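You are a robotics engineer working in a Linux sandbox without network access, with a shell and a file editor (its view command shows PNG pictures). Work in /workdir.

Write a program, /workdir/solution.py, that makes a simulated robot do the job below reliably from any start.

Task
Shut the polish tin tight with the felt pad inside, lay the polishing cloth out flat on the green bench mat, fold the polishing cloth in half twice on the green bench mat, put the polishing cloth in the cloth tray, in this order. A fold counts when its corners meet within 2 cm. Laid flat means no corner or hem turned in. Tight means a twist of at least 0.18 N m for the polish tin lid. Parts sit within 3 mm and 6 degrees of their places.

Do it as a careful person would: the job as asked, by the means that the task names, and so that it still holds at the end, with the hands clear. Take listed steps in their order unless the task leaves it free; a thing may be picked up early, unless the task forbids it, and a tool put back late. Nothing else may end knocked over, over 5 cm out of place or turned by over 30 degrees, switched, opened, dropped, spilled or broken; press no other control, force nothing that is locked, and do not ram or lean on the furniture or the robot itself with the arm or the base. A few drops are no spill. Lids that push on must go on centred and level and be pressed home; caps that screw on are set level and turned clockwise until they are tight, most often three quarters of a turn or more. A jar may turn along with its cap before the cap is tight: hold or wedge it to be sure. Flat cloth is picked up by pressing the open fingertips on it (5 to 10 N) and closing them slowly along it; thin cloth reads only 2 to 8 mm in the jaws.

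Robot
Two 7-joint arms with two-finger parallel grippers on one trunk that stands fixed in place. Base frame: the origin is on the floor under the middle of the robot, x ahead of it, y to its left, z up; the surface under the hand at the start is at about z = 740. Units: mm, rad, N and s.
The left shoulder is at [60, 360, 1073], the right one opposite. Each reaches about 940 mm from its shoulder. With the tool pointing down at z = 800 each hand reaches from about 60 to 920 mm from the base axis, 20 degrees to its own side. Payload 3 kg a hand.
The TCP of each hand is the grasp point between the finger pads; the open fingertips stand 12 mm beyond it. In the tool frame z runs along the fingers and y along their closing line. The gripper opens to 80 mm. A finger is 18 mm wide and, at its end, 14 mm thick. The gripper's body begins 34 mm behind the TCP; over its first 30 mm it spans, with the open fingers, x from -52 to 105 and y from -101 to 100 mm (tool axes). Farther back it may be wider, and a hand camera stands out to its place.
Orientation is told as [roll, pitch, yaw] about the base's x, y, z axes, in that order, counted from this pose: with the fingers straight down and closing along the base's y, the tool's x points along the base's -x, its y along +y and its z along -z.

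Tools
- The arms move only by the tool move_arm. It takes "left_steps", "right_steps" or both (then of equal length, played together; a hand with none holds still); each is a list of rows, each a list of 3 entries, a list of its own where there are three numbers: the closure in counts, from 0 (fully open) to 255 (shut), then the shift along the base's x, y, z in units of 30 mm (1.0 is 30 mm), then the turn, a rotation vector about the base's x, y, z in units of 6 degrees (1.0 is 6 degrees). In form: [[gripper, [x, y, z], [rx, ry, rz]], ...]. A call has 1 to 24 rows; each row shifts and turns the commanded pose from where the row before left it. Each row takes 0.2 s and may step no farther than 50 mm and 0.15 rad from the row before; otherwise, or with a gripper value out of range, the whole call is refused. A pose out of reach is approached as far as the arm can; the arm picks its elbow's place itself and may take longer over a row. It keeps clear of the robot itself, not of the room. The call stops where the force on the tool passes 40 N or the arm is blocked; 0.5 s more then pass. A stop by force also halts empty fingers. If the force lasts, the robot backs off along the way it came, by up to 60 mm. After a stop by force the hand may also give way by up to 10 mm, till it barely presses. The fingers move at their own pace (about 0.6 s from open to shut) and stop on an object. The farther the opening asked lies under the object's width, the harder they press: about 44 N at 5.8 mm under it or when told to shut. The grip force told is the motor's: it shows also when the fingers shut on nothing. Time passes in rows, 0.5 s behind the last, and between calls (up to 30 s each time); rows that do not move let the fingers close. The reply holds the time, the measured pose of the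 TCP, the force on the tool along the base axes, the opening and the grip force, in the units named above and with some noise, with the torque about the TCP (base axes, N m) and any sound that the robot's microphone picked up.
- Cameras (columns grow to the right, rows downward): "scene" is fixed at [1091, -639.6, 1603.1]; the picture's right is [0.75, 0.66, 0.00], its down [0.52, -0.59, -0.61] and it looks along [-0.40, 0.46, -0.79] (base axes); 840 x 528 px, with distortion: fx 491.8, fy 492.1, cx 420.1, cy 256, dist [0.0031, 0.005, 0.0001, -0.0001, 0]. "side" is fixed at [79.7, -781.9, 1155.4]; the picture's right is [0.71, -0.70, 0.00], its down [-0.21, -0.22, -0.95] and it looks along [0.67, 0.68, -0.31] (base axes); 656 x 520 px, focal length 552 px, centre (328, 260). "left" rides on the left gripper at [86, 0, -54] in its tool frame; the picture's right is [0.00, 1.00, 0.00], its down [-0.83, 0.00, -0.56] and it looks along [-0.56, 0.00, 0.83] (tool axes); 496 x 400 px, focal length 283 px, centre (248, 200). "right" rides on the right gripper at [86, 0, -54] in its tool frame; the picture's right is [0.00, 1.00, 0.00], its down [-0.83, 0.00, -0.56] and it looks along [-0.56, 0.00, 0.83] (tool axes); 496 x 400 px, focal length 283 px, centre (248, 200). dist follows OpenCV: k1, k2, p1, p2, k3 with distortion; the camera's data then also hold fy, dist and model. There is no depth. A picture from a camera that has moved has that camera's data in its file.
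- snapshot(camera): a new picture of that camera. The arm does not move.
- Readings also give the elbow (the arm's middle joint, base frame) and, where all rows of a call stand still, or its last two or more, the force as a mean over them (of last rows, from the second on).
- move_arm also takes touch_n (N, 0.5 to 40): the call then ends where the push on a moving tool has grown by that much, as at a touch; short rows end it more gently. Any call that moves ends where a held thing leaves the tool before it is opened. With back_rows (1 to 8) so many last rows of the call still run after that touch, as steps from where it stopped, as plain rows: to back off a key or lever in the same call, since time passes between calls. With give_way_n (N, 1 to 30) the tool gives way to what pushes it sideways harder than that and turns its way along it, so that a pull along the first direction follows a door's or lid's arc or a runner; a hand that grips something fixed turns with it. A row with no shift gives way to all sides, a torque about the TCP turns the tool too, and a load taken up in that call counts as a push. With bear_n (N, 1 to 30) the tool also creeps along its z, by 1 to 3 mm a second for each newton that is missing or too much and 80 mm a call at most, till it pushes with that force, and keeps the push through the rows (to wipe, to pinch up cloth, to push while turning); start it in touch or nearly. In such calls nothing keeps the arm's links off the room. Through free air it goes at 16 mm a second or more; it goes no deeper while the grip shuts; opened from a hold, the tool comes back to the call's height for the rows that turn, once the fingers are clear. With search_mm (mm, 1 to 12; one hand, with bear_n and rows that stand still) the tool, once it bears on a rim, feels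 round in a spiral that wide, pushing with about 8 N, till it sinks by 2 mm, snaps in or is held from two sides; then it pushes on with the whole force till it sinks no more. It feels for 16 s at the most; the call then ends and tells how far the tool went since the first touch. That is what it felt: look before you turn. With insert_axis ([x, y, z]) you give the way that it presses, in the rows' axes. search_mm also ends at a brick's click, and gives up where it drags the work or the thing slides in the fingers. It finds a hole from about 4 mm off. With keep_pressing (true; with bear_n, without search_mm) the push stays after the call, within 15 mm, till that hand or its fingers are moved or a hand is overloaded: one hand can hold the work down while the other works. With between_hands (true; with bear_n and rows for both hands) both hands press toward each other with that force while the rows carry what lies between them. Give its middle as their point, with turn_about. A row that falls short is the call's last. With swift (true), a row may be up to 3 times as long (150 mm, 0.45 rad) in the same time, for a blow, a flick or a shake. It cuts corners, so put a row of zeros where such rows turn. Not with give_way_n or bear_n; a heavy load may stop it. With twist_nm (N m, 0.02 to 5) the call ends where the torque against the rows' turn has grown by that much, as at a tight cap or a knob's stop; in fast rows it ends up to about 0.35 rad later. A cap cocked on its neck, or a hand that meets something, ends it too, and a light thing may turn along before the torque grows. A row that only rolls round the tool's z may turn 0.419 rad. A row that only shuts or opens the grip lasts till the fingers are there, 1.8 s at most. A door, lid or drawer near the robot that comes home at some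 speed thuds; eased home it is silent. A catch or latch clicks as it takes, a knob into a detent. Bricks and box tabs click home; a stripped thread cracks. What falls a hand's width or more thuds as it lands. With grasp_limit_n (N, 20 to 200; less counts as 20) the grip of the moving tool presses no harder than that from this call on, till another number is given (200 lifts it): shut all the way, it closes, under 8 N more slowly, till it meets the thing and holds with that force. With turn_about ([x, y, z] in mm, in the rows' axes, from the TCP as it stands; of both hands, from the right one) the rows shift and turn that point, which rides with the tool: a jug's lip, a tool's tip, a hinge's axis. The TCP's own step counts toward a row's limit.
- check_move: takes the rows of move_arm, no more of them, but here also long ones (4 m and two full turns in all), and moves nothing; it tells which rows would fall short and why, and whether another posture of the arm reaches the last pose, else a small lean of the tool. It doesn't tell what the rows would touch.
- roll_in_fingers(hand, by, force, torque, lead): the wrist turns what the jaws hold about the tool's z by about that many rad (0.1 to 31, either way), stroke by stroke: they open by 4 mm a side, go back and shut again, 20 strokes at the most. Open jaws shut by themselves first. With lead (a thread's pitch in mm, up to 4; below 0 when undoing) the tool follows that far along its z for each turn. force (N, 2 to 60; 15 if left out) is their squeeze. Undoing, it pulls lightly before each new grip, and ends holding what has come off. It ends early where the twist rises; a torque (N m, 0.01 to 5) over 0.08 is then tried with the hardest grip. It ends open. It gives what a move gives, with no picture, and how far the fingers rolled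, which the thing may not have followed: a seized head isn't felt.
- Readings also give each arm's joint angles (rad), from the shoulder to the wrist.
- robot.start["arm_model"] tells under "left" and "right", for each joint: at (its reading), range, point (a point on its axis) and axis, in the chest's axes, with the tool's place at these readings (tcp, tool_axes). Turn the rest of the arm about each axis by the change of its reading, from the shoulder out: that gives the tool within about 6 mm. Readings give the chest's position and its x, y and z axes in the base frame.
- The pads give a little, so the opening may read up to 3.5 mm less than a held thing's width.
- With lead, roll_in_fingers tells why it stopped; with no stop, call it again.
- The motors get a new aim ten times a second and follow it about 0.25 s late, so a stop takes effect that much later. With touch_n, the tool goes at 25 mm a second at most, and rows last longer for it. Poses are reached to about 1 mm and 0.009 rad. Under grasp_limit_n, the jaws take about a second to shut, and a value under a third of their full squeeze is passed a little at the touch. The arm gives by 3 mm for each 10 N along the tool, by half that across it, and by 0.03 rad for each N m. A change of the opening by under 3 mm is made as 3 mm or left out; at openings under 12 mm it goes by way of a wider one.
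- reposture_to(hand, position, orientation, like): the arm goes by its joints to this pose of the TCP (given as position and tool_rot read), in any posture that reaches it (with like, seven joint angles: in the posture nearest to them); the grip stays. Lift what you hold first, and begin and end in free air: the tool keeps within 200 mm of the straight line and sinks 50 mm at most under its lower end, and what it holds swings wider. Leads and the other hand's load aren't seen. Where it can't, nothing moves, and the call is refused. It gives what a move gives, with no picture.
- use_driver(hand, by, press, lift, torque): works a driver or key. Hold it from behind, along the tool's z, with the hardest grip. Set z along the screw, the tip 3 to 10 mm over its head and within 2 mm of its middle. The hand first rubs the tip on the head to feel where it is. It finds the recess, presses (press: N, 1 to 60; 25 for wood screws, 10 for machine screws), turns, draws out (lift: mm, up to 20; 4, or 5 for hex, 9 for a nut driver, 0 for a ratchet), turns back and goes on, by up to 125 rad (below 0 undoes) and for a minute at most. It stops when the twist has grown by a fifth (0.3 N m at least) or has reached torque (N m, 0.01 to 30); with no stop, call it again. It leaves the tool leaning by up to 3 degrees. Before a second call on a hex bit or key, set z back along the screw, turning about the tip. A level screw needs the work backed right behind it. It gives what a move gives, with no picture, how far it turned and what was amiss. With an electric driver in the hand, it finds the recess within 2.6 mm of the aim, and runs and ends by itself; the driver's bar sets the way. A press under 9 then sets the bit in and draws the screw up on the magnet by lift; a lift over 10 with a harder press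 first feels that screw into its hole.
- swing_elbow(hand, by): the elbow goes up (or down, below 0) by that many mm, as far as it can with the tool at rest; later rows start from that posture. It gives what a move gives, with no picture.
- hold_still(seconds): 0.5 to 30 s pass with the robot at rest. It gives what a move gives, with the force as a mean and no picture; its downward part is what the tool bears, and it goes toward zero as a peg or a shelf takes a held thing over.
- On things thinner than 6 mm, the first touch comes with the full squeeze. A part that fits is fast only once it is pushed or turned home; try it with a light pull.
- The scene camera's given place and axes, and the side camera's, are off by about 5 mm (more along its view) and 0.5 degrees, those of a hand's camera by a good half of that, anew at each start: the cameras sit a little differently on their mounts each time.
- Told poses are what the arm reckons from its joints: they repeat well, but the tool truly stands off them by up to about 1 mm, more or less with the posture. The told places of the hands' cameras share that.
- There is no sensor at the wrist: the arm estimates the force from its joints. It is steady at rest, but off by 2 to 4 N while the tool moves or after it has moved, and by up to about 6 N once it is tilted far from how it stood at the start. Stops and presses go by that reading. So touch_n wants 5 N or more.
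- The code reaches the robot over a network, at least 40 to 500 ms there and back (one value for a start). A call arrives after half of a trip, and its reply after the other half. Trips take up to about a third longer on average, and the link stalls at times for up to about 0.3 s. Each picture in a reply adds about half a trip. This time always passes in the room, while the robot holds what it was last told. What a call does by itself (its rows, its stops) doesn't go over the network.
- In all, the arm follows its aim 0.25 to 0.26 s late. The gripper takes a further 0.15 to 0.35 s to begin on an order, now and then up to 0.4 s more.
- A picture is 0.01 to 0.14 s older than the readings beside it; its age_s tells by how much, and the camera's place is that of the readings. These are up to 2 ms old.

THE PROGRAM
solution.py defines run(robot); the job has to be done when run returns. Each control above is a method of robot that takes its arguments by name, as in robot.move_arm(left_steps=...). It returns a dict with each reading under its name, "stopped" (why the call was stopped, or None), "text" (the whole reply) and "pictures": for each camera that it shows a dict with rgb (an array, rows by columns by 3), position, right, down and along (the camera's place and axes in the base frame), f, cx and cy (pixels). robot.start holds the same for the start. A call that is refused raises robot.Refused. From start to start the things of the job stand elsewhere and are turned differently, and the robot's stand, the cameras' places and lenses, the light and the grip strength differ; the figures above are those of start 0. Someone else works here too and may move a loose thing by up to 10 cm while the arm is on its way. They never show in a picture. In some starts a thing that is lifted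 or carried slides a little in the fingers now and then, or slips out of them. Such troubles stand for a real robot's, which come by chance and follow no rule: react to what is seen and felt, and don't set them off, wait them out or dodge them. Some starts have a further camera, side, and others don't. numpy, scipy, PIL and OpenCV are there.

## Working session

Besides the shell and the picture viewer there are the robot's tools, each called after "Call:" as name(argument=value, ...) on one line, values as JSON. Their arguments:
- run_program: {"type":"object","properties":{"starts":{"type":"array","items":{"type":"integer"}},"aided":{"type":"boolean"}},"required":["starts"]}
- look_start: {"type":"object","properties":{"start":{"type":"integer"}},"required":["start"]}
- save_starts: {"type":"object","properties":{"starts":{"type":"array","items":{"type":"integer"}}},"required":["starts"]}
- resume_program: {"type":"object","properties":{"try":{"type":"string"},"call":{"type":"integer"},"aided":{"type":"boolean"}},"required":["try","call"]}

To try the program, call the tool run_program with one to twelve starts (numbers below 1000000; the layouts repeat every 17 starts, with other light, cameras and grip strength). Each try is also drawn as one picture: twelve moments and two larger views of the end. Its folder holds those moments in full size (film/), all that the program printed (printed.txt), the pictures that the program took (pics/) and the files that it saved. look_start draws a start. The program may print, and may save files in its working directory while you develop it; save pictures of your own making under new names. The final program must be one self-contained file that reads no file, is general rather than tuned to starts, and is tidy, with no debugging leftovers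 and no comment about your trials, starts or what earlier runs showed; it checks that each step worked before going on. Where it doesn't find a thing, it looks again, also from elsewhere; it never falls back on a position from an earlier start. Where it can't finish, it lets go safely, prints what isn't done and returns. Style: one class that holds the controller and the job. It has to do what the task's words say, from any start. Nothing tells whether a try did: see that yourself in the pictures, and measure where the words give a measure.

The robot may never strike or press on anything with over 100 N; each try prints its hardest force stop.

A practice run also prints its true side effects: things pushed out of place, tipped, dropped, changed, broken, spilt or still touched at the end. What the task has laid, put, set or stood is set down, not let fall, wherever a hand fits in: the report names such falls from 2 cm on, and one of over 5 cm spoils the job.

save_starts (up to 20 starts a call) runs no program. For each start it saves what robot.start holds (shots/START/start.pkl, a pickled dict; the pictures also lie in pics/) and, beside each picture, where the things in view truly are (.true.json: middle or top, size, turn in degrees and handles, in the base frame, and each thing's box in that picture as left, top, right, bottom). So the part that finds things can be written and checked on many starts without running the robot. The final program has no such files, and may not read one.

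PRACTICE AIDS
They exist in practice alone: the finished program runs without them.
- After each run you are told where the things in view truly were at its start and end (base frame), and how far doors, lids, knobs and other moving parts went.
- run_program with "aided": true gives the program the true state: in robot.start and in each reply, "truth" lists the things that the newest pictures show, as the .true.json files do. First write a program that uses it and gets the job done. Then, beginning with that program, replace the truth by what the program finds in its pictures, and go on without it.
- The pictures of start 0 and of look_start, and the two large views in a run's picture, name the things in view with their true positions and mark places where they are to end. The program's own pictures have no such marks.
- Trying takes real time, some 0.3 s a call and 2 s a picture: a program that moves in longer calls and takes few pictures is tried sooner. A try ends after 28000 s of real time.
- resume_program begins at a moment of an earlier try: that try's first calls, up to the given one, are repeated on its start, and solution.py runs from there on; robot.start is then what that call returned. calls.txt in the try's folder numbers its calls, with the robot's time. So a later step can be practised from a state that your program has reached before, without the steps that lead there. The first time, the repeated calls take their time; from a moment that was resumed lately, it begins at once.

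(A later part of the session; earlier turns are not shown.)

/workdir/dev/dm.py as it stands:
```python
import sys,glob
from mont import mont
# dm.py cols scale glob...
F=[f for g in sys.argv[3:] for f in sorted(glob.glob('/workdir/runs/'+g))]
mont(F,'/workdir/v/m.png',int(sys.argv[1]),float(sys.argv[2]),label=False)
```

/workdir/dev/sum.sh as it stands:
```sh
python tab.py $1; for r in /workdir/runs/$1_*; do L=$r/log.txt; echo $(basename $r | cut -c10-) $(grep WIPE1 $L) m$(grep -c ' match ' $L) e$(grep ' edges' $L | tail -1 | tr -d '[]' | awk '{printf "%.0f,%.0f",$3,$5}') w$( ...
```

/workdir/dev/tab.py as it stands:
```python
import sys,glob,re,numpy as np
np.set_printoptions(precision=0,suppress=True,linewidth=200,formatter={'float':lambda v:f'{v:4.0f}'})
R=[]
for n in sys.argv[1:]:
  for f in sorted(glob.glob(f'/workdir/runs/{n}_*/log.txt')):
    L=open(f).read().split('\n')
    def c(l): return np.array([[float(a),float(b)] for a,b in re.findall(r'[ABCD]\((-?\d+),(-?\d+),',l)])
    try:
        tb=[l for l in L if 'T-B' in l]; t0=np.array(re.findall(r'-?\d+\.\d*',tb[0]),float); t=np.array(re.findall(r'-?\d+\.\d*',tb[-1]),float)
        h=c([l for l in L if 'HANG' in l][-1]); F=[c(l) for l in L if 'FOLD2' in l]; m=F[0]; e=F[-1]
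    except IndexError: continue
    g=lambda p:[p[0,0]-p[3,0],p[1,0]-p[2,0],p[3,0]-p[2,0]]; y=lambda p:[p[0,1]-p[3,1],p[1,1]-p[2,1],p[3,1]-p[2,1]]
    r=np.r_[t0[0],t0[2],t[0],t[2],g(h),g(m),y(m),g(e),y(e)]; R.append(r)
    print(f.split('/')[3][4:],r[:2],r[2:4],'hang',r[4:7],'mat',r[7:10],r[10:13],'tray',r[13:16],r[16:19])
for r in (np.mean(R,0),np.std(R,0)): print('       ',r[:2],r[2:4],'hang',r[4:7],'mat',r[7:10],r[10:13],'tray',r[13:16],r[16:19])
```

```bash
cd /workdir; cat dev/h.py; for n in 136 137 145 167; do echo == $n; python dev/tab.py $n; done; grep -h -E 'top gap|FOLD2|TRAY|HANG' runs/145_*/log.txt | head -50 | cut -c1-170
```

```text
import pickle, time
np.set_printoptions(precision=1, suppress=True, linewidth=200)
class Spy:
    def __init__(s, robot):
        s._r = robot; s.start = robot.start; s.Refused = robot.Refused; s.n = 0; s.truth = {}; s.take(robot.start); s.t = 0; s.loud = False
    def take(s, rep):
        T = rep.get('truth')
        if T:
            T = T['things'] if isinstance(T, dict) else T
            for x in T: s.truth[x['name']] = x
    def __getattr__(s, name):
        f = getattr(s._r, name)
        def call(**kw):
            rep = f(**kw); s.n += 1; s.take(rep); s.t = rep.get('time', s.t)
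            extra = [l for l in rep['text'].split('\n') if not l.startswith(('left_','right_','time','chest','left joints','right joints','stopped in'))]
            if name == 'move_arm' and (rep['stopped'] or 'out of reach' in rep['text'] or s.loud):
                print(f"  [{s.n}] stop={str(rep['stopped'])[:60]}", *[(h[0], rep[h+'_position'], rep[h+'_force'], rep[h+'_grip_width']) for h in HANDS if h+'_steps' in kw], ' | '.join(extra)[:200].replace('out of reach, approached as far as the arm can','OOR'))
            return rep
        return call
def cloth(j, tag=''):
    c = j.robot.truth.get('polishing cloth')
    if not c: return
    P = np.array(c['own_corners'])
    print(f"  [{j.robot.n} t={j.robot.t}] {tag} TRUE", ' '.join(f"({p[0]:.0f},{p[1]:.0f},{p[2]-744:.0f})" for p in P), 'open', c['lies_open'], 'top', c['top_z'])
    return P
def keep(name, obj): pickle.dump(obj, open(name + '.pkl', 'wb'))
def begin(robot, cls=None):
    j = (cls or PolishJob)(Spy(robot))
    if robot.start.get('time', 0) < 0.5 and 'pictures' in robot.start and all(h in robot.start['pictures'] for h in HANDS):
        for h in HANDS: j.calibrate(h, robot.start['pictures'][h])
    else:
        for h in HANDS:
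            if j.reading[h + '_finger_force'] > 5: j.opening[h] = 0.0
        for h, (m, w) in CAL.items(): j.mount[h], j.white[h] = np.array(m), np.array(w)
    return j
_log = open('log.txt', 'w'); say = print
def print(*a, **k): say(*a, file=_log, flush=True)
def top(j, v, z=CLOTH_Z, low=(540,-290), high=(990,190)):
    im = np.nan_to_num(j.plan_view(v, np.array(low,float), np.array(high,float), z)).clip(0,255).astype(np.uint8)[...,::-1].copy()
    return im, np.array(low)
def px(p, low): return tuple(np.round(np.array(p[:2])-low).astype(int).tolist())
def dump(j, im, name):
    im = im.transpose(1,0,2)[::-1,::-1].copy(); cv2.putText(im, f'{name} c{j.robot.n}', (4,14), 0, 0.5, (0,255,255), 1)
    cv2.imwrite(f'd{j.robot.n:03d}_{name}.png', im)
class Dev(PolishJob):
    def look(s, h):
        s.v = super().look(h); return s.v
    def view_from_above(s, spot):
        s.va = super().view_from_above(spot); return s.va
    def spreading_strokes(s, o, places, slack):
        st = super().spreading_strokes(o, places, slack); P = cloth(s, 'spread'); c = np.array([q if (q := s.corner(o, p)) is not None else [0,0] for p in places])
        print('     cover %.3f' % (cv2.contourArea(o)/CLOTH_SIDE**2), 'seen-true', (c-P[:,:2]).ravel() if P is not None else c.ravel(), {h[0]: np.r_[a,b-a] for h,(a,b) in st.items()})
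        im, low = top(s, s.va)
        for p in c: cv2.circle(im, px(p,low), 3, (255,0,0), 1)
        for p in places: cv2.circle(im, px(p,low), 2, (255,255,255), -1)
        for a,b in st.values(): cv2.arrowedLine(im, px(a,low), px(b,low), (0,0,255), 2)
        dump(s, im, 'spread'); return st
    def pinch(s, grips, *a):
        ok = super().pinch(grips, *a); print('  pinch', ok, [(h, s.width(h)) for h in grips]); return ok
    def lay_over(s, crease, angle, *a):
        P = np.array(s.robot.snapshot(camera='left') and s.robot.truth['polishing cloth']['own_corners']) if s.robot.truth else np.zeros((4,3))
        L = s.position('left'); d = unit((s.position('right') - L)[:2]); n = np.array([-d[1], d[0]])
        print(f'  [{s.robot.n}] HANG', ' '.join(f"{k}({(p[:2]-L[:2])@d:.0f},{(p[:2]-L[:2])@n:.0f},z{p[2]-744:.0f})" for k,p in zip('ABCD',P)))
        return super().lay_over(crease, angle, *a)
    def folded_corners(s, way):
        o, t = super().folded_corners(way); P = cloth(s, 'folded'); print('     tips', t.ravel())
        if P is not None and np.linalg.norm(P[0]-P[1]) > 150: gaps(P, way)
        im, low = top(s, s.va); dump(s, im, 'folded'); return o, t
def gaps(P, d):
    n = np.array([-d[1], d[0]]); f = lambda a, b: np.array([(P[a,:2]-P[b,:2])@d, (P[a,:2]-P[b,:2])@n])
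    print('     T-B', f(0,3), f(1,2))
def survey(j, name, d=None):
    v = j.view_from_above(np.array([765,-50.])); P = cloth(j, name); im, low = top(j, v)
    if P is not None:
        for p, c in zip(P, ((255,0,0),(0,0,255),(255,0,255),(255,255,0))): cv2.circle(im, px(p,low), 2, c, 1)
        if d is not None: gaps(P, d)
    dump(j, im, name); return v
def shot(j, cam, name):
    p = j.robot.snapshot(camera=cam)['pictures'][cam]; im = p['rgb'][...,::-1]
    if cam == 'side': im = im[200:470,130:490]
    if cam == 'scene': im = im[110:420,300:660]
    cv2.imwrite(f'd{j.robot.n:03d}_{name}.png', cv2.resize(im, None, fx=480/im.shape[1], fy=480/im.shape[1], interpolation=cv2.INTER_AREA))
def gaps2(P):
    d = heading(-8); n = heading(82); c = P[:,:2].mean(0)
    print('     FOLD2', ' '.join(f"{k}({(p[:2]-c)@d:.0f},{(p[:2]-c)@n:.0f},z{p[2]-744:.0f})" for k,p in zip('ABCD',P)), 'max %.1f' % max(np.linalg.norm(a-b) for a in P for b in P))

def fin(j, c):
    v=j.view_from_above(c); P=cloth(j); im,low=top(j,v,low=(630,-550),high=(900,-280))
    for p, k in zip(P, ((255,0,0),(0,0,255),(255,0,255),(255,255,0))): cv2.circle(im, px(p,low), 2, k, 1)
    dump(j,im,'tray'); gaps2(P)
def fin2(j, name='fold2'):
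    v=j.view_from_above(np.array([700,-120.])); P=cloth(j); im,low=top(j,v,low=(565,-255),high=(835,15))
    for p, k in zip(P, ((255,0,0),(0,0,255),(255,0,255),(255,255,0))): cv2.circle(im, px(p,low), 2, k, 1)
    dump(j,im,name); gaps2(P)
== 136
start70 [  -4   -4] [   2    1] hang [   0   23   10] mat [  -1   13    4] [  -4   -2   -1] tray [  -8    8    8] [ -12   -1   -1]
start71 [  -6   -7] [   3    1] hang [   2   18   -8] mat [  -4   10  -11] [   1    1    1] tray [  -7    7  -12] [  -2   -1    2]
start72 [  -5   -7] [   2    3] hang [  19    0    4] mat [  12   -2    1] [   3  -31    0] tray [  10  -12    3] [ -13  -29  -13]
start73 [  -3   -5] [  -1   -1] hang [  -5    0   -1] mat [  -8   -4   -2] [   0   -6    5] tray [  -7   -6   -1] [  -2   -4    3]
start74 [  -3   -6] [   0    4] hang [   5   11   -2] mat [   5    9   -9] [   6  -10   -6] tray [  -1    4    8] [  -1   -9   -1]
start75 [  -2  -44] [  -1    1] hang [   5    3   -4] mat [  -6    2   -8] [   0   -9   -3] tray [  -8    2   -5] [ -16   -4    0]
start76 [  -4   -7] [  -2    2] hang [  -3   -1  -16] mat [  -3   -5  -20] [   3   -2    1] tray [  -7   -5  -18] [   1   -2    0]
start77 [  -3   -4] [  -1    1] hang [   5   20   -1] mat [   0   16   -6] [   3    3    3] tray [  -8    8   -0] [  -1    3    1]
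start78 [  -5   -4] [  -1   -0] hang [   6    3   -4] mat [  11    1   -4] [   6   -9   -4] tray [  10    0    7] [  -3  -10   -6]
start79 [  -4   -6] [  -1    4] hang [   6    6    0] mat [  12    1   -5] [   4   -8    0] tray [   9    0   -5] [  -1   -1    1]
start80 [  -6   -5] [   2    4] hang [   3   14    6] mat [ -10   12    3] [   3   -1   -1] tray [  -8    8    0] [  -2    2    2]
start81 [  -2   -6] [   1    3] hang [   0   15  -10] mat [   0   15   -3] [  -1   -3    0] tray [  -3    9   -1] [ -21   -6   -3]
        [  -4   -9] [   0    2] hang [   4    9   -2] mat [   1    6   -5] [   2   -6   -0] tray [  -2    2   -1] [  -6   -5   -1]
        [   1   11] [   2    2] hang [   6    8    7] mat [   7    7    6] [   3    8    3] tray [   7    6    8] [   7    8    4]
== 137
start82 [  -5   -8] [  -5   -7] hang [  -5   -5   -6] mat [  -9   -3   -8] [   0   -2    1] tray [ -19   -5   -8] [ -24    0    0]
start83 [  -4   -8] [  -4   -7] hang [  -4   -6   -7] mat [  -6   -8   -7] [   0   -5    2] tray [ -11  -11   -5] [  -9   -1    1]
start84 [  -5   -6] [  -4   -5] hang [ -10   -4   -6] mat [ -11  -10  -10] [  -1    1    6] tray [ -17  -10   -4] [ -13   -1    3]
start85 [  -5   -9] [  -4   -8] hang [ -15  -11  -17] mat [ -14  -16  -13] [  -3   -7    5] tray [ -16  -19   -4] [  -3   -8    2]
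start86 [  -6   -4] [  -7   -2] hang [  -5   -1   -6] mat [  -7   -9  -10] [   1   -4   -2] tray [ -13  -11   -6] [ -10   -3    0]
start87 [  -5   -7] [  -6   -5] hang [  -5   -3   -3] mat [  -5   -9   -1] [   0  -12   -2] tray [  -2   -8    5] [  -4  -14   -1]
start88 [  -4   -3] [  -5   -6] hang [  -4   -4  -10] mat [  -9   -8  -10] [  -1    1    4] tray [  -5  -11   -6] [ -15    0    4]
start89 [  -4   -5] [  -4   -4] hang [  -3   -5  -15] mat [  -6  -11  -10] [  -2   -4    5] tray [  -9  -10   -7] [   1   -3    5]
start90 [  -4   -4] [  -4   -4] hang [  -4   -6   -8] mat [  -8  -12  -12] [   1   -4    2] tray [ -10  -15   -6] [  -3   -2    2]
start91 [  -5   -4] [  -6   -4] hang [ -15   -3   -3] mat [ -15  -14   -2] [  -1   -5    3] tray [ -19  -14   -2] [ -20   -1    2]
start92 [  -4   -5] [  -7   -5] hang [  -9   -3   -2] mat [ -11   -4   -2] [   0   -2    5] tray [ -14   -8   -1] [  -9    0    4]
start93 [  -5   -8] [  -8   -7] hang [  -2  -11  -14] mat [  -4  -13   -7] [  -2   -6    8] tray [  -7  -16   -4] [  -9   -2    6]
        [  -5   -6] [  -5   -5] hang [  -7   -5   -8] mat [  -9  -10   -8] [  -1   -4    3] tray [ -12  -12   -4] [ -10   -3    2]
        [   0    2] [   1    2] hang [   4    3    5] mat [   3    4    4] [   1    3    3] tray [   5    4    3] [   7    4    2]
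== 145
start100 [  -5   -5] [  -7   -5] hang [   0   -7   -7] mat [  -4   -9   -7] [   0   -3    1] tray [  -5  -10   -4] [  -7   -1    2]
start101 [  -5   -6] [  -4   -5] hang [  -5   -8   -9] mat [  -6   -7   -6] [   0  -12    0] tray [  -4  -10   -1] [  -4  -10    1]
start102 [   6   -4] [  -5   -4] hang [  -7   -6   -8] mat [ -12   -4   -6] [  -3   -6    0] tray [ -15  -11   -3] [ -13    1    2]
start103 [  -4   -7] [  -7   -7] hang [  -8  -10    3] mat [ -11   -7    1] [  -1   -5    5] tray [ -14   -8   -1] [ -23   -2    2]
start104 [  -4   -5] [  -6   -3] hang [  -4   -4   -4] mat [  -6   -6   -2] [  -3   -3    3] tray [  -9   -7    0] [  -7   -2    3]
start105 [  -4   -7] [  -3   -6] hang [  -3   -6   -7] mat [  -6   -5   -7] [   2    0    1] tray [ -12  -11   -4] [ -12   -1    1]
start94 [  -5   -7] [  -5   -7] hang [  -6   -5   -3] mat [  -8   -7   -9] [   1   -4    3] tray [ -11   -7   -7] [  -4   -3    3]
start95 [  -4   -6] [  -7   -5] hang [  -3   -9   -4] mat [  -4   -7   -4] [  -1   -7    6] tray [  -6  -14   10] [  -2    2    2]
start96 [  -4   -9] [  -4   -7] hang [ -11   -9  -14] mat [ -11   -9  -12] [  -5   -3    4] tray [ -12  -14   -9] [  -3    0    4]
start97 [  -4   -5] [  -6   -4] hang [  -3   -7   -2] mat [  -5   -9   -3] [  -3   -8    4] tray [  -8  -10    1] [ -14   -4    1]
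start98 [  -4   -5] [  -6   -4] hang [  -6   -9    5] mat [ -10   -7   -1] [  -2  -10    4] tray [ -15   -8    0] [ -14   -5    3]
start99 [  -5   -9] [ -10   -8] hang [  -7   -7    3] mat [ -10   -6    0] [   2   -3    3] tray [ -12  -12    2] [  -4    0    4]
        [  -3   -6] [  -6   -5] hang [  -5   -7   -4] mat [  -8   -7   -5] [  -1   -5    3] tray [ -10  -10   -1] [  -9   -2    2]
        [   3    2] [   2    1] hang [   3    2    5] mat [   3    1    4] [   2    3    2] tray [   4    2    5] [   6    3    1]
== 167
start106 [  -5   -6] [  -5   -5] hang [  -9   -3    2] mat [ -11  -14    0] [  -2    2    4] tray [ -11  -14    0] [  -2    2    4]
start107 [  -3   -7] [  -6   -5] hang [ -10   -8   -6] mat [ -14   -9    2] [  -2   -4   -5] tray [ -14   -9    2] [  -2   -4   -5]
start108 [  -5   -6] [  -4   -6] hang [   0   -3   -7] mat [ -10   -9   -5] [  -0   -1   -1] tray [ -10   -9   -5] [  -0   -1   -1]
start109 [  -6   -3] [  -5   -3] hang [  -3   -5  -10] mat [ -14  -22   -8] [   1    2   -1] tray [ -14  -22   -8] [   1    2   -1]
start110 [  -6   -8] [  -8   -7] hang [  -3   -7  -12] mat [  -3  -25   10] [ -27  -23   -5] tray [  -3  -25   10] [ -27  -23   -5]
start111 [  -4   -6] [  -4   -6] hang [ -11  -11   -9] mat [ -20  -17    2] [  -6   -2    0] tray [ -20  -17    2] [  -6   -2    0]
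start112 [  -5   -9] [  -7   -6] hang [  -8   -7    0] mat [ -12  -20    4] [  -6    4    1] tray [ -12  -20    4] [  -6    4    1]
start113 [  -6   -6] [  -8   -5] hang [  -3   -6   -4] mat [  -5  -13    1] [  -2   -4    1] tray [  -5  -13    1] [  -2   -4    1]
start114 [  -5   -5] [  -7   -5] hang [  -8   -4    2] mat [ -26  -11   17] [ -21   -1    1] tray [ -26  -11   17] [ -21   -1    1]
start115 [  -4   -8] [  -6   -6] hang [ -14  -15   -8] mat [ -12  -26    7] [ -12   -2    3] tray [ -12  -26    7] [ -12   -2    3]
start116 [  -4   -8] [  -7   -7] hang [ -11  -15   -4] mat [ -13  -23    4] [ -10   -9    4] tray [ -13  -23    4] [ -10   -9    4]
start117 [  -4   -6] [  -2   -6] hang [  -1   -6  -12] mat [   3   -9   11] [  -8   -6   -1] tray [   3   -9   11] [  -8   -6   -1]
        [  -5   -7] [  -6   -6] hang [  -7   -8   -6] mat [ -11  -16    4] [  -8   -4    0] tray [ -11  -16    4] [  -8   -4    0]
        [   1    2] [   2    1] hang [   4    4    5] mat [   7    6    7] [   8    7    3] tray [   7    6    7] [   8    7    3]
  [141] HANG A(-27,-7,z38) B(312,5,z37) C(320,7,z38) D(-19,5,z39)
  [170] HANG A(2,30,z36) B(2,-4,z37) C(9,4,z33) D(2,20,z33)
     FOLD2 A(-4,1,z5) B(-2,-3,z2) C(7,0,z2) D(-0,1,z4) max 11.6
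     FOLD2 A(-3,-4,z6) B(-4,-0,z2) C(6,1,z3) D(2,3,z4) max 11.2
  [154] HANG A(-20,-14,z36) B(309,7,z35) C(322,5,z38) D(-18,7,z36)
  [183] HANG A(-1,14,z33) B(5,-3,z40) C(13,4,z33) D(4,13,z32)
     FOLD2 A(-6,3,z5) B(-1,-9,z1) C(6,3,z2) D(0,3,z4) max 14.2
     FOLD2 A(-1,-0,z6) B(-6,-7,z1) C(4,3,z3) D(3,4,z4) max 15.2
  [133] HANG A(-33,9,z52) B(306,8,z35) C(320,8,z38) D(-20,20,z45)
  [163] HANG A(6,13,z33) B(15,-3,z32) C(21,-4,z30) D(13,6,z28)
     FOLD2 A(-11,-1,z6) B(3,-4,z1) C(7,2,z2) D(1,2,z4) max 18.4
     FOLD2 A(-10,-9,z6) B(-3,3,z1) C(8,2,z3) D(5,4,z4) max 21.2
  [162] HANG A(-28,-11,z38) B(312,-6,z36) C(319,-3,z37) D(-20,-1,z37)
  [191] HANG A(3,9,z34) B(-2,-8,z39) C(8,1,z33) D(11,5,z32)
     FOLD2 A(-6,3,z6) B(-3,-6,z2) C(4,-1,z2) D(5,4,z4) max 12.2
     FOLD2 A(-9,-16,z6) B(-2,3,z2) C(6,5,z3) D(5,7,z4) max 27.1
  [150] HANG A(-26,-0,z36) B(313,4,z35) C(322,5,z38) D(-17,9,z37)
  [179] HANG A(5,8,z33) B(9,-7,z34) C(13,-4,z32) D(9,-3,z31)
     FOLD2 A(-4,-0,z6) B(-2,-3,z1) C(4,0,z2) D(2,3,z4) max 9.0
     FOLD2 A(-5,-3,z6) B(-3,-1,z2) C(4,1,z3) D(4,4,z4) max 11.4
  [162] HANG A(-29,-12,z38) B(311,-8,z35) C(320,-1,z37) D(-20,-2,z39)
  [191] HANG A(-1,11,z34) B(3,-8,z37) C(9,-7,z34) D(2,10,z34)
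     FOLD2 A(-7,2,z4) B(1,-1,z1) C(6,-1,z2) D(-1,0,z3) max 13.7
     FOLD2 A(-8,-8,z5) B(-3,2,z1) C(8,3,z3) D(4,4,z4) max 19.3
  [155] HANG A(-28,-6,z37) B(311,11,z38) C(321,16,z39) D(-19,6,z38)
  [184] HANG A(7,14,z34) B(11,-1,z37) C(16,4,z33) D(13,5,z31)
     FOLD2 A(-9,3,z6) B(1,-5,z1) C(8,-1,z2) D(-1,2,z4) max 17.5
     FOLD2 A(-10,-1,z6) B(1,-3,z2) C(8,0,z3) D(1,3,z4) max 18.3
  [163] HANG A(-28,-2,z38) B(311,12,z37) C(322,16,z38) D(-18,8,z39)
  [193] HANG A(3,6,z35) B(1,-11,z40) C(10,-5,z33) D(6,-3,z32)
     FOLD2 A(-3,4,z6) B(-2,-8,z1) C(5,-1,z3) D(1,5,z4) max 13.3
     FOLD2 A(2,-1,z6) B(-12,-3,z2) C(2,-1,z3) D(8,4,z4) max 20.5
     FOLD2 A(4,-0,z6) B(-14,0,z2) C(-1,-1,z3) D(11,2,z5) max 25.3
     FOLD2 A(4,-1,z6) B(-14,-0,z2) C(-0,-1,z3) D(10,2,z5) max 24.2
     FOLD2 A(4,-0,z6) B(-14,-0,z2) C(-0,-1,z3) D(11,1,z5) max 25.3
     FOLD2 A(4,-1,z6) B(-14,1,z2) C(-0,-1,z3) D(10,1,z5) max 24.4
  [152] HANG A(-28,-4,z38) B(312,2,z34) C(318,14,z38) D(-21,7,z39)
  [182] HANG A(-7,21,z36) B(9,6,z37) C(18,9,z33) D(4,13,z30)
     FOLD2 A(-12,-1,z5) B(2,-3,z2) C(11,-0,z2) D(-1,4,z3) max 23.4
     FOLD2 A(-10,-0,z5) B(-3,-1,z1) C(11,-1,z3) D(2,3,z4) max 21.5
  [146] HANG A(-25,-8,z37) B(312,-5,z35) C(321,9,z37) D(-17,0,z37)
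  [175] HANG A(4,13,z36) B(2,-13,z39) C(9,2,z33) D(7,6,z31)
     FOLD2 A(-3,2,z6) B(-4,-7,z2) C(5,1,z3) D(2,5,z4) max 13.2
     FOLD2 A(-3,-9,z6) B(-6,-0,z3) C(4,4,z3) D(5,5,z5) max 16.4
  [174] HANG A(-28,-4,z37) B(311,5,z35) C(320,8,z37) D(-20,5,z39)
  [203] HANG A(6,24,z35) B(-2,-6,z41) C(7,18,z35) D(12,20,z32)
     FOLD2 A(-6,3,z6) B(-2,-9,z1) C(5,1,z3) D(4,5,z4) max 15.6
     FOLD2 A(-9,-8,z6) B(-2,-2,z2) C(6,3,z3) D(6,6,z4) max 20.9
  [150] HANG A(-35,-8,z38) B(306,-3,z36) C(315,-0,z37) D(-24,0,z38)
  [179] HANG A(9,11,z33) B(6,-17,z36) C(13,-17,z33) D(16,2,z32)
```

```bash
cd /workdir; grep -l 'top gap' runs/*/log.txt | tr '\n' ' '; for f in $(grep -l 'top gap' runs/*/log.txt | tail -14); do echo $f; grep -h -E 'top gap|FOLD2' $f | cut -c1-120; done
```

```text
runs/138_start82/log.txt runs/140_start82/log.txt runs/141_start84/log.txt runs/142_start91/log.txt runs/138_start82/log.txt
     FOLD2 A(-17,-18,z3) B(5,6,z1) C(10,6,z3) D(2,6,z4) max 36.1
     FOLD2 A(-17,-18,z3) B(5,6,z1) C(10,6,z3) D(2,6,z4) max 36.1
  top gap [ 1.  18.8] miss [ 12.1 -13.8]
     FOLD2 A(-18,-17,z3) B(5,6,z1) C(10,6,z3) D(2,6,z4) max 36.4
  top gap [ 0.8 -1.9] miss [8.  6.9]
     FOLD2 A(-19,-17,z3) B(6,6,z1) C(11,5,z3) D(2,6,z4) max 36.7
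  top gap [ 0.2 -0.9] miss [8.  5.9]
     FOLD2 A(-18,-16,z3) B(6,5,z1) C(10,6,z3) D(2,6,z4) max 35.8
  top gap [ 0.5 -1.9] miss [8.  6.9]
     FOLD2 A(-19,-16,z3) B(6,5,z1) C(11,6,z3) D(3,5,z4) max 37.1
  top gap [ 0. -2.] miss [8. 7.]
     FOLD2 A(-20,-15,z3) B(6,5,z1) C(11,5,z3) D(3,5,z4) max 36.2
runs/140_start82/log.txt
     FOLD2 A(-10,1,z6) B(4,-2,z1) C(7,-0,z2) D(-1,1,z4) max 17.9
  top gap [0.5 1.1] miss [8.  3.9]
     FOLD2 A(-6,4,z6) B(-1,-4,z2) C(5,-2,z2) D(2,2,z4) max 13.4
  top gap [0.8 0.8] miss [8.  4.2]
     FOLD2 A(-0,8,z6) B(-5,-7,z2) C(3,-3,z3) D(2,2,z4) max 16.2
  top gap [9.2 0.7] miss [-2.2  4.3]
     FOLD2 A(-0,8,z6) B(-5,-7,z2) C(3,-3,z3) D(2,2,z4) max 16.2
     FOLD2 A(-3,4,z6) B(-5,-6,z2) C(5,-2,z3) D(3,4,z4) max 12.9
runs/141_start84/log.txt
     FOLD2 A(-11,2,z5) B(-0,-2,z1) C(10,-3,z3) D(0,3,z3) max 21.6
  top gap [0.2 2.8] miss [8.  2.2]
     FOLD2 A(-4,5,z6) B(-4,-4,z1) C(7,-4,z3) D(0,3,z4) max 15.2
  top gap [3.5 1. ] miss [3.5 4. ]
     FOLD2 A(-4,5,z6) B(-4,-4,z1) C(7,-4,z3) D(0,3,z4) max 15.2
     FOLD2 A(-5,-2,z6) B(-4,-2,z1) C(6,-1,z3) D(4,5,z4) max 12.4
runs/142_start91/log.txt
     FOLD2 A(-9,2,z6) B(-6,-5,z2) C(8,0,z3) D(6,3,z4) max 16.8
  top gap [0.2 2.2] miss [8.  2.8]
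     FOLD2 A(-6,4,z5) B(-12,-8,z2) C(10,0,z2) D(8,3,z4) max 23.5
  top gap [9.  1.1] miss [-2.   3.9]
     FOLD2 A(-6,4,z5) B(-12,-8,z2) C(10,0,z2) D(8,3,z4) max 23.5
     FOLD2 A(-10,-14,z7) B(-11,-1,z3) C(10,7,z3) D(10,9,z4) max 30.6
```

```bash
cd /workdir; bash dev/sum.sh 170 2>/dev/null; for r in runs/170_*; do echo $r; grep -h 'stop=' $r/log.txt | cut -c1-150; grep -n -E 'raked' $r/log.txt | head -2; done
```

```text
142 WIPE1 24.0 m2 e11,14 w 3.9 2.0 PULL [17 20 17 21] max 12.2 19.0 18.5 raked 2.7 0st 0slip
143 WIPE1 48.0 m2 e13,16 w 4.0 PULL [18 23 19 19] max 29.2 31.1 30.9 raked 3.3 2st 1slip
144 WIPE1 48.0 m2 e13,16 w 3.2 2.0 PULL [12 21 20 16] max 21.8 20.2 20.2 raked 2.5 0st 0slip
145 WIPE1 24.0 m2 e12,15 w 3.7 2.0 PULL [17 21 19 21] max 13.3 22.6 21.2 raked 2.7 1st 0slip
146 WIPE1 48.0 m2 e13,16 w 4.4 2.1 PULL [18 17 16 19] max 23.8 24.4 raked 2.9 2st 0slip
147 WIPE1 24.0 m2 e12,14 w 3.8 2.3 PULL [18 18 15 20] max 15.9 16.8 raked 2.7 2st 0slip
148 WIPE1 24.0 m2 e14,18 w 4.6 7.9 PULL [15 18 19 17] max 12.5 18.3 16.3 raked 1.7 1st 0slip
149 WIPE1 48.0 m2 e12,15 w 6.1 2.5 PULL [15 18 14 17] max 21.2 26.1 26.3 raked 3.3 1st 0slip
150 WIPE1 48.0 m2 e13,16 w 4.9 8.6 PULL [15 15 15 17] max 10.4 16.2 17.1 raked 3.0 0st 0slip
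151 WIPE1 48.0 m2 e13,15 w 5.9 8.9 PULL [17 13 15 19] max 26.6 35.4 35.4 raked 2.3 0st 0slip
152 WIPE1 24.0 m2 e12,16 w 4.4 1.9 PULL [18 16 15 21] max 20.3 19.3 18.2 raked 2.9 0st 0slip
153 WIPE1 24.0 m2 e12,16 w 4.4 2.0 PULL [15 17 18 20] max 13.2 18.7 18.2 raked 2.4 1st 0slip
runs/170_start142
55:  raked 2.7 [ 762.7 -205.5  760. ]
runs/170_start143
  [29] stop=None ('l', [892.9, 110.6, 761.8], [-3.1, 2.4, 7.1], 0.0) ('r', [578.6, -190.3, 757.9], [4.2, 0.8, 8.4], 0.0) left hand OOR: row 16 (row 16
  [44] stop=stopped in row 8 (left hand): the force on the tool passed i ('l', [587.2, 126.7, 759.2], [1.2, -0.5, 0.3], 0.0) ('r', [587.8, -182.0, 758
  [85] stop=stopped in row 4 (right hand): the held thing left the tool; ('l', [645.4, -17.0, 765.8], [0.5, -0.4, -0.7], 5.0) ('r', [791.7, -63.7, 765
62:  raked 3.3 [ 764.  -206.9  759.1]
runs/170_start144
56:  raked 2.5 [ 765.6 -208.9  757.3]
runs/170_start145
  [105] stop=stopped in row 4 (right hand): the force on the tool passed  ('r', [761.4, -206.5, 756.3], [-2.3, -0.9, 3.2], 2.9) stops so far: 1, the h
54:  raked 2.7 [ 761.5 -206.3  760.2]
runs/170_start146
  [110] stop=stopped in row 1 (left hand): the force on the tool passed i ('l', [641.2, -20.7, 761.6], [0.4, 0.0, -1.2], 4.4) ('r', [786.8, -68.5, 758
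  [136] stop=stopped in row 4 (right hand): the force on the tool passed  ('r', [756.0, -211.4, 756.3], [1.5, 1.0, 0.5], 12.9) stops so far: 2, the ha
68:  raked 2.9 [ 755.9 -211.1  760.4]
runs/170_start147
  [49] stop=stopped in row 8 (left hand): the force on the tool passed i ('l', [584.3, 124.9, 758.9], [-0.7, 1.3, -0.8], 0.0) ('r', [903.6, -190.5, 76
  [132] stop=stopped in row 4 (right hand): the force on the tool passed  ('r', [763.3, -207.8, 756.4], [-1.7, -2.4, 0.5], 50.9) stops so far: 2, the 
67:  raked 2.7 [ 763.9 -207.6  760.5]
runs/170_start148
  [136] stop=stopped in row 4 (right hand): the force on the tool passed  ('r', [757.4, -207.6, 756.5], [0.5, 0.4, 3.5], 1.7) stops so far: 1, the har
67:  raked 1.7 [ 757.4 -207.6  759.7]
runs/170_start149
  [29] stop=None ('l', [892.6, 110.9, 760.6], [-5.2, 0.2, 7.1], 0.0) ('r', [576.0, -194.0, 757.5], [3.8, 0.7, 6.9], 0.0) left hand OOR: row 16 (row 16
  [122] stop=stopped in row 4 (right hand): the force on the tool passed  ('r', [758.9, -203.5, 756.2], [0.2, 1.0, 1.1], 47.5) stops so far: 1, the ha
63:  raked 3.3 [ 758.9 -203.8  760. ]
runs/170_start150
70:  raked 3.0 [ 756.6 -210.1  760.2]
runs/170_start151
59:  raked 2.3 [ 756.9 -206.6  757.6]
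runs/170_start152
62:  raked 2.9 [ 762.5 -202.8  761.4]
runs/170_start153
  [106] stop=stopped in row 4 (right hand): the force on the tool passed  ('r', [767.0, -207.4, 756.2], [1.4, 0.0, 0.9], 2.4) stops so far: 1, the har
55:  raked 2.4 [ 766.7 -207.4  759.6]
```

```bash
cd /workdir; for r in runs/170_* runs/169_* runs/168_*; do grep -h 'stop=stopped' $r/log.txt | grep -o -E 'row [0-9]+ \([a-z]+ hand\)|hardest[^|]*' | tr '\n' ' '; echo; done | grep .; grep -h -B3 -A1 raked runs/170_start147/log.txt | cut -c1-330;  grep -h -B3 -A1 raked runs/170_start150/log.txt | cut -c1-330
```

```text
row 8 (left hand) hardest at 40 N row 4 (right hand) hardest at 40 N 
row 4 (right hand) hardest at 40 N 
row 1 (left hand) hardest at 40 N row 4 (right hand) hardest at 40 N 
row 8 (left hand) hardest at 40 N row 4 (right hand) hardest at 40 N 
row 4 (right hand) hardest at 40 N 
row 4 (right hand) hardest at 40 N 
row 4 (right hand) hardest at 40 N 
row 15 (right hand) hardest at 40 N row 1 (left hand) hardest at 40 N 
row 20 (right hand) hardest at 40 N row 22 (right hand) hardest at 40 N 
row 8 (left hand) hardest at 40 N row 14 (right hand) hardest at 40 N row 13 (right hand) hardest at 40 N row 19 (right hand) hardest at 40 N row 13 (left hand) hardest at 40 N row 15 (left hand) hardest at 40 N row 14 (left hand) hardest at 40 N row 13 (left hand) hardest at 40 N row 13 (left hand) hardest at 40 N row 13 (left hand) hardest at 40 N row 13 (left hand) hardest at 40 N row 13 (left hand) hardest at 40 N row 13 (left hand) hardest at 40 N 
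row 8 (left hand) hardest at 40 N 
  lack [3.5] [756.5]
  lack [0.2] [756.5]
  [132] stop=stopped in row 4 (right hand): the force on the tool passed  ('r', [763.3, -207.8, 756.4], [-1.7, -2.4, 0.5], 50.9) stops so far: 2, the hardest at 40 N
  raked 2.7 [ 763.9 -207.6  760.5]
  [140 t=262.1]  TRUE (699,-336,6) (692,-337,1) (708,-334,3) (707,-330,4) open 0.26 top 780.0
  lack [3.4] [758.6]
  lack [3.7] [757.4]
  lack [1.2] [756.5]
  raked 3.0 [ 756.6 -210.1  760.2]
  [151 t=293.2]  TRUE (705,-325,6) (704,-321,2) (720,-323,3) (717,-321,4) open 0.25 top 779.0
```

```bash
cd /workdir; for n in 168 169 170; do python dev/tab.py $n; done; for r in runs/168_*; do echo $r; grep -h -E 'T-B| match |edges|WIPE' $r/log.txt | cut -c1-130 | head -12; done
```

```text
start118 [  -4   -4] [  -1    1] hang [  -4   19    0] mat [  -6   14   -4] [   2   -2   -2] tray [  -9   10   -2] [ -17    9    0]
start119 [  -5   -7] [  -1   -1] hang [   1   18   13] mat [   1    9    7] [   6   -8   -3] tray [  -3    4   12] [   1   -9   -2]
start120 [  -5   -8] [   0    3] hang [  -8   25    8] mat [  -9   20  -10] [   0   -4    0] tray [ -14   14  -14] [  -5   -4    0]
start122 [  -8   -7] [   1    3] hang [  13   22   -2] mat [   6   19  -10] [   2    1   -2] tray [   4   13   -6] [  -1    0   -1]
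start123 [  -5   -6] [   5   -2] hang [  29   17    7] mat [  27   13   -2] [   5   -1   -4] tray [  26    2    2] [  -2    4   -1]
start124 [  -5   -5] [  -1   -3] hang [   4   -4  -12] mat [  -3   -5  -12] [   0    0    2] tray [  -5   -9   -7] [  -8    0    0]
start125 [  -3   -6] [  -1   -1] hang [ -11  -10   -2] mat [ -15   -9   -4] [  -4   -5    1] tray [ -13   -8   -3] [  -7   -7   -1]
start126 [  -4   -5] [   6    2] hang [  19   24   16] mat [  14   19    9] [   1    0   -3] tray [  11   13   10] [  -4   -1    0]
start127 [  -4   -7] [   0    5] hang [   1   12   -2] mat [   2   12   -7] [   0   -9   -5] tray [   2    8   -5] [ -11   -7   -3]
start128 [  -6   -8] [  -2   -4] hang [  -2   10  -10] mat [  -3    9  -11] [   1   -9   -2] tray [  -9    1   -2] [  -9    3    1]
start129 [  -5   -7] [  -2    4] hang [  11   13    4] mat [   7   15    5] [   4   -7   -5] tray [  -2    6    8] [  -4   -5  -10]
        [  -5   -6] [   1    1] hang [   5   13    2] mat [   2   11   -4] [   2   -4   -2] tray [  -1    5   -1] [  -6   -2   -2]
        [   1    1] [   3    3] hang [  12   11    8] mat [  11    9    7] [   3    4    2] tray [  11    8    8] [   5    5    3]
start130 [  -5   -2] [  -5   -3] hang [   4   -6   -8] mat [  -1   -7   -6] [  -2   -8   -1] tray [  -2   -9   -2] [  -9   -5   -1]
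start131 [  -3   -2] [  -3   -3] hang [  -8  -10  -10] mat [  -8   -9   -7] [  -2   -9    1] tray [ -19  -16   -1] [ -17   -3    0]
start132 [  -2   -5] [  -4   -4] hang [ -11   -8   -1] mat [ -13   -6    0] [  -2   -3    1] tray [ -19  -11   -1] [ -18    1    2]
start133 [  -4   -4] [  -3   -4] hang [   2   -5   -9] mat [  -1   -9   -7] [  -1   -4    1] tray [  -5  -11   -2] [  -5   -3    2]
start134 [  -2    0] [  -1   -5] hang [   2  -11  -11] mat [  -3  -11  -11] [   1   -5    4] tray [  -6  -12   -9] [  -5   -5    1]
start135 [  -1    2] [  -4   -4] hang [  -4   -6   -5] mat [  -9   -8   -4] [  -1   -3    0] tray [ -14  -10   -2] [ -19   -3   -1]
start136 [   2    2] [  -6   -5] hang [  -1   -7   -9] mat [  -6   -9   -6] [   0  -12    0] tray [  -9  -15   -2] [ -17  -11    0]
start137 [  -5   -2] [  -5   -2] hang [  -6   -4   -9] mat [ -11   -6  -12] [  -1   -1    1] tray [ -12   -6   -7] [  -6   -3   -1]
start138 [  -2   -0] [  -4   -7] hang [   0   -6   11] mat [  -2   -7   18] [  -1   -9    1] tray [   0   -8   24] [  -5  -10    3]
start139 [  -3   -1] [  -2   -0] hang [  -7   19   11] mat [  -9   13    4] [   0   -2   -1] tray [  -8    4   30] [  -4    1  -14]
start140 [   1   -2] [  -6   -2] hang [  -6   -6   -9] mat [ -12   -6   -9] [  -3   -4    3] tray [ -13   -7   -8] [  -6   -3    2]
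start141 [  -5   -3] [  -7   -3] hang [   2   -2  -10] mat [  -5   -4  -12] [   0   -2   -1] tray [  -3   -7   -7] [ -14   -1   -2]
        [  -2   -2] [  -4   -4] hang [  -3   -4   -5] mat [  -7   -6   -4] [  -1   -5    1] tray [  -9   -9    1] [ -10   -4   -1]
        [   2    2] [   2    2] hang [   5    7    8] mat [   4    6    8] [   1    3    1] tray [   6    5   12] [   6    4    4]
start142 [  -4   -9] [  -8   -9] hang [   3   -7   -9] mat [  -1  -11   -6] [   0   -4    2] tray [  -3  -17   -6] [  -3   -7    1]
start143 [  -5   -8] [  -8   -6] hang [ -12   -4    6] mat [  -4   -9   19] [   1   -4    3] tray [ -16  -10   19] [ -13   -7    4]
start144 [  -3  -18] [  -5  -17] hang [   0   -6   -6] mat [   2  -17    0] [  -1   -7    4] tray [  -3  -19   -1] [  -4   -6    1]
start145 [   8   -8] [  -6   -5] hang [ -11   -8    7] mat [ -13   -8    1] [   0   -8    0] tray [ -15  -11    9] [  -6   -5   -1]
start146 [  -3   -8] [  -4   -5] hang [  -5   -8   -8] mat [  -7  -20  -10] [   0  -12    2] tray [  -8  -24  -14] [   2   -7    2]
start147 [  -4   -6] [  -7   -6] hang [   3   -9  -10] mat [  -3  -13   -2] [  -1   -5    7] tray [  -7  -15   -1] [  -7   -5    4]
start148 [  -0   -6] [  -1   -4] hang [  -8   -2    1] mat [  -7   -7   -5] [  -1   -4    1] tray [ -10  -10   -6] [  -4   -4    0]
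start149 [  -5   -7] [  -8   -5] hang [  -9   -8   -9] mat [  -8  -19   -3] [   0  -10    3] tray [ -12  -25   -5] [  -5   -7    2]
start150 [  -3   -5] [  -2   -4] hang [  -7   -2   -9] mat [  -7   -9   -2] [   1   -4    3] tray [ -10  -17   -4] [  -7   -3    1]
start151 [  -8   -4] [  -7   -5] hang [  -9   -6   -9] mat [  -6  -17    4] [   0  -12    4] tray [  -7  -19   15] [  -6  -10    0]
start152 [  -4   -4] [  -6   -2] hang [ -14   -5   13] mat [ -16   -9   10] [   2   -4    1] tray [ -18   -9    9] [  -5   -3    2]
start153 [  -7   -5] [  -6   -5] hang [   1   -6  -10] mat [  -4  -12   -8] [   0   -2    1] tray [  -7  -15  -11] [  -2   -2    0]
        [  -3   -7] [  -6   -6] hang [  -6   -6   -4] mat [  -6  -13   -0] [   0   -6    3] tray [ -10  -16    0] [  -5   -6    1]
        [   4    4] [   2    4] hang [   6    2    8] mat [   5    4    8] [   1    3    2] tray [   5    5   10] [   3    2    1]
runs/168_start118
     T-B [-3.7  8.3] [-4.4  7. ]
  match aside 9.0 short {'left': -5.0, 'right': -5.0}
     T-B [6.7 2.2] [6.  0.9]
  match aside 0.0 short {'left': np.float64(9.5), 'right': np.float64(8.75)}
     T-B [-0.6  1.9] [-0.3  1. ]
  match aside 3.0 short {'left': -1.0, 'right': -1.0}
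     T-B [7.9 1.5] [ 6.3 -0. ]
  match aside 0.0 short {'left': np.float64(10.0), 'right': np.float64(9.5)}
     T-B [-0.6  1.9] [1.  0.3]
  match aside 0.0 short {'left': -1.0, 'right': -1.0}
  edges [-14.3  17.8 -15.9  20.2]
runs/168_start119
     T-B [-5.3  6.7] [-6.6  7.3]
  match aside 8.749999999999998 short {'left': -5.0, 'right': -5.0}
     T-B [6.7 2.2] [4.8 1.5]
  match aside 2.7500000000000004 short {'left': np.float64(11.5), 'right': np.float64(9.25)}
     T-B [-2.2  0.3] [-1.9 -0.6]
  match aside 0.0 short {'left': -1.0, 'right': -1.0}
     T-B [4.8 1.5] [ 5.4 -0.4]
  match aside 0.0 short {'left': np.float64(9.5), 'right': np.float64(10.0)}
     T-B [-0.6  1.9] [-1.3  0.6]
  match aside 0.0 short {'left': -1.0, 'right': -1.0}
  edges [-13.   17.  -15.4  19.2]
runs/168_start120
     T-B [-5.3  6.7] [-8.5  6.7]
  match aside 8.75 short {'left': -5.0, 'right': -5.0}
     T-B [5.1 0.6] [ 3.2 -0. ]
  match aside 0.0 short {'left': np.float64(11.25), 'right': np.float64(6.0)}
     T-B [0. 0.] [ 3.2 -0. ]
  match aside 0.0 short {'left': np.float64(4.25), 'right': np.float64(6.0)}
  edges [-13.6  21.2 -15.5  23.5]
runs/168_start121
     T-B [28.3 19.7] [-8.4 22.5]
  match aside 19.749999999999996 short {'left': np.float64(-5.221534043843633), 'right': -5.0}
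     T-B [37.   5.7] [2.  6.9]
  match aside 5.499999999999999 short {'left': np.float64(-10.952447166325442), 'right': np.float64(7.75)}
     T-B [56.6  0.5] [2.6 5. ]
  match aside 0.0 short {'left': np.float64(-12.833921054845234), 'right': np.float64(8.75)}
     T-B [76.9  6.1] [-1.5 14.2]
  match aside 10.000000000000002 short {'left': np.float64(-22.69131377742292), 'right': np.float64(4.0)}
     T-B [107.2   0.1] [-0.2 16.8]
  match aside 11.750000000000002 short {'left': np.float64(-15.522025467597587), 'right': np.float64(6.75)}
     T-B [123.6  -8.2] [ 2.3 15.5]
  match aside 0.0 short {'left': np.float64(-10.583873307842737), 'right': np.float64(9.5)}
runs/168_start122
     T-B [-7.8  8. ] [-6.6  7.3]
  match aside 9.0 short {'left': -5.0, 'right': -5.0}
     T-B [1.3 2.5] [2.9 0.9]
  match aside 2.25 short {'left': np.float64(5.75), 'right': np.float64(7.0)}
  edges [-15.4  19.2 -17.1  19.8]
runs/168_start123
     T-B [-5.   8.9] [-6.3  6.4]
  match aside 9.500000000000002 short {'left': -5.0, 'right': -5.0}
     T-B [6.3 3.1] [ 4.4 -0.7]
  match aside 2.7500000000000004 short {'left': np.float64(10.75), 'right': np.float64(10.25)}
     T-B [-2.2  0.3] [-2.5 -1.9]
  match aside 0.0 short {'left': -1.0, 'right': -1.0}
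     T-B [5.4 2.8] [ 4.7 -1.6]
  match aside 0.0 short {'left': np.float64(9.25), 'right': np.float64(10.75)}
     T-B [5.4 2.8] [-2.2  0.3]
  match aside 2.7499999999999996 short {'left': np.float64(9.0), 'right': np.float64(3.75)}
  edges [-13.2  19.8 -14.9  22.8]
runs/168_start124
     T-B [-5.   5.7] [-4.7  4.8]
  match aside 6.750000000000001 short {'left': -5.0, 'right': -5.0}
     T-B [5.7 1.9] [ 6.3 -0. ]
  match aside 0.0 short {'left': np.float64(9.75), 'right': np.float64(10.5)}
     T-B [0.3 2.2] [-1.6  1.6]
  match aside 0.0 short {'left': -1.0, 'right': -1.0}
     T-B [7.3 3.4] [6.  0.9]
  match aside 0.0 short {'left': np.float64(10.5), 'right': np.float64(9.75)}
     T-B [-1.2  3.8] [-2.8  2.2]
  match aside 3.2500000000000004 short {'left': -1.0, 'right': -1.0}
  edges [-11.3  15.5 -14.6  19.2]
runs/168_start125
     T-B [-3.4  7.3] [-5.6  7.6]
  match aside 8.25 short {'left': -5.0, 'right': -5.0}
     T-B [7.6 2.5] [5.7 1.9]
  match aside 0.0 short {'left': np.float64(11.0), 'right': np.float64(9.5)}
     T-B [-0.6  1.9] [-1.9  2.5]
  match aside 3.250000000000001 short {'left': -1.0, 'right': -1.0}
     T-B [7.  1.2] [ 5.4 -0.4]
  match aside 0.0 short {'left': np.float64(9.75), 'right': np.float64(9.75)}
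     T-B [-0.6  1.9] [-1.3  0.6]
  match aside 0.0 short {'left': -1.0, 'right': -1.0}
  edges [-12.1  17.8 -13.5  19.8]
runs/168_start126
     T-B [-3.7  8.3] [-4.7  7.9]
  match aside 9.0 short {'left': -5.0, 'right': -5.0}
     T-B [6.7 2.2] [7.  1.2]
  match aside 0.0 short {'left': np.float64(10.0), 'right': np.float64(8.75)}
     T-B [-0.6  1.9] [0.3 2.2]
  match aside 3.7500000000000004 short {'left': -1.0, 'right': -1.0}
     T-B [6.  0.9] [ 7.6 -0.7]
  match aside 0.0 short {'left': np.float64(9.25), 'right': np.float64(10.25)}
     T-B [6.  0.9] [1.6 1.6]
  match aside 0.0 short {'left': np.float64(9.0), 'right': np.float64(3.75)}
  edges [-10.   19.8 -12.6  23.2]
runs/168_start127
     T-B [-4.4  7. ] [-6.6  7.3]
  match aside 9.749999999999998 short {'left': -5.0, 'right': -5.0}
     T-B [ 5.4 -0.4] [5.1 0.6]
  match aside 0.0 short {'left': np.float64(10.0), 'right': np.float64(8.0)}
     T-B [ 0.3 -1. ] [5.1 0.6]
  match aside 0.0 short {'left': np.float64(3.75), 'right': np.float64(8.0)}
  edges [-12.3  20.8 -14.   22.8]
runs/168_start128
     T-B [-5.9  8.6] [-7.8  8. ]
  match aside 10.0 short {'left': -5.0, 'right': -5.0}
     T-B [3.8 1.2] [ 3.2 -0. ]
  match aside 0.0 short {'left': np.float64(9.5), 'right': np.float64(8.75)}
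     T-B [-1.6  1.6] [-3.5  1. ]
  match aside 0.0 short {'left': -1.0, 'right': -1.0}
     T-B [6.3 3.1] [4.1 0.3]
  match aside 0.0 short {'left': np.float64(10.5), 'right': np.float64(10.0)}
     T-B [-1.9  2.5] [-3.5  1. ]
  match aside 0.0 short {'left': -1.0, 'right': -1.0}
  edges [ -9.7  17.5 -12.5  20.5]
runs/168_start129
     T-B [-4.7  7.9] [-7.2  6.1]
  match aside 8.0 short {'left': -5.0, 'right': -5.0}
     T-B [5.7 1.9] [4.1 0.3]
  match aside 0.0 short {'left': np.float64(9.75), 'right': np.float64(7.5)}
     T-B [-1.6  1.6] [4.1 0.3]
  match aside 0.0 short {'left': np.float64(2.75), 'right': np.float64(7.5)}
  edges [-12.3  21.5 -14.4  23.2]
```

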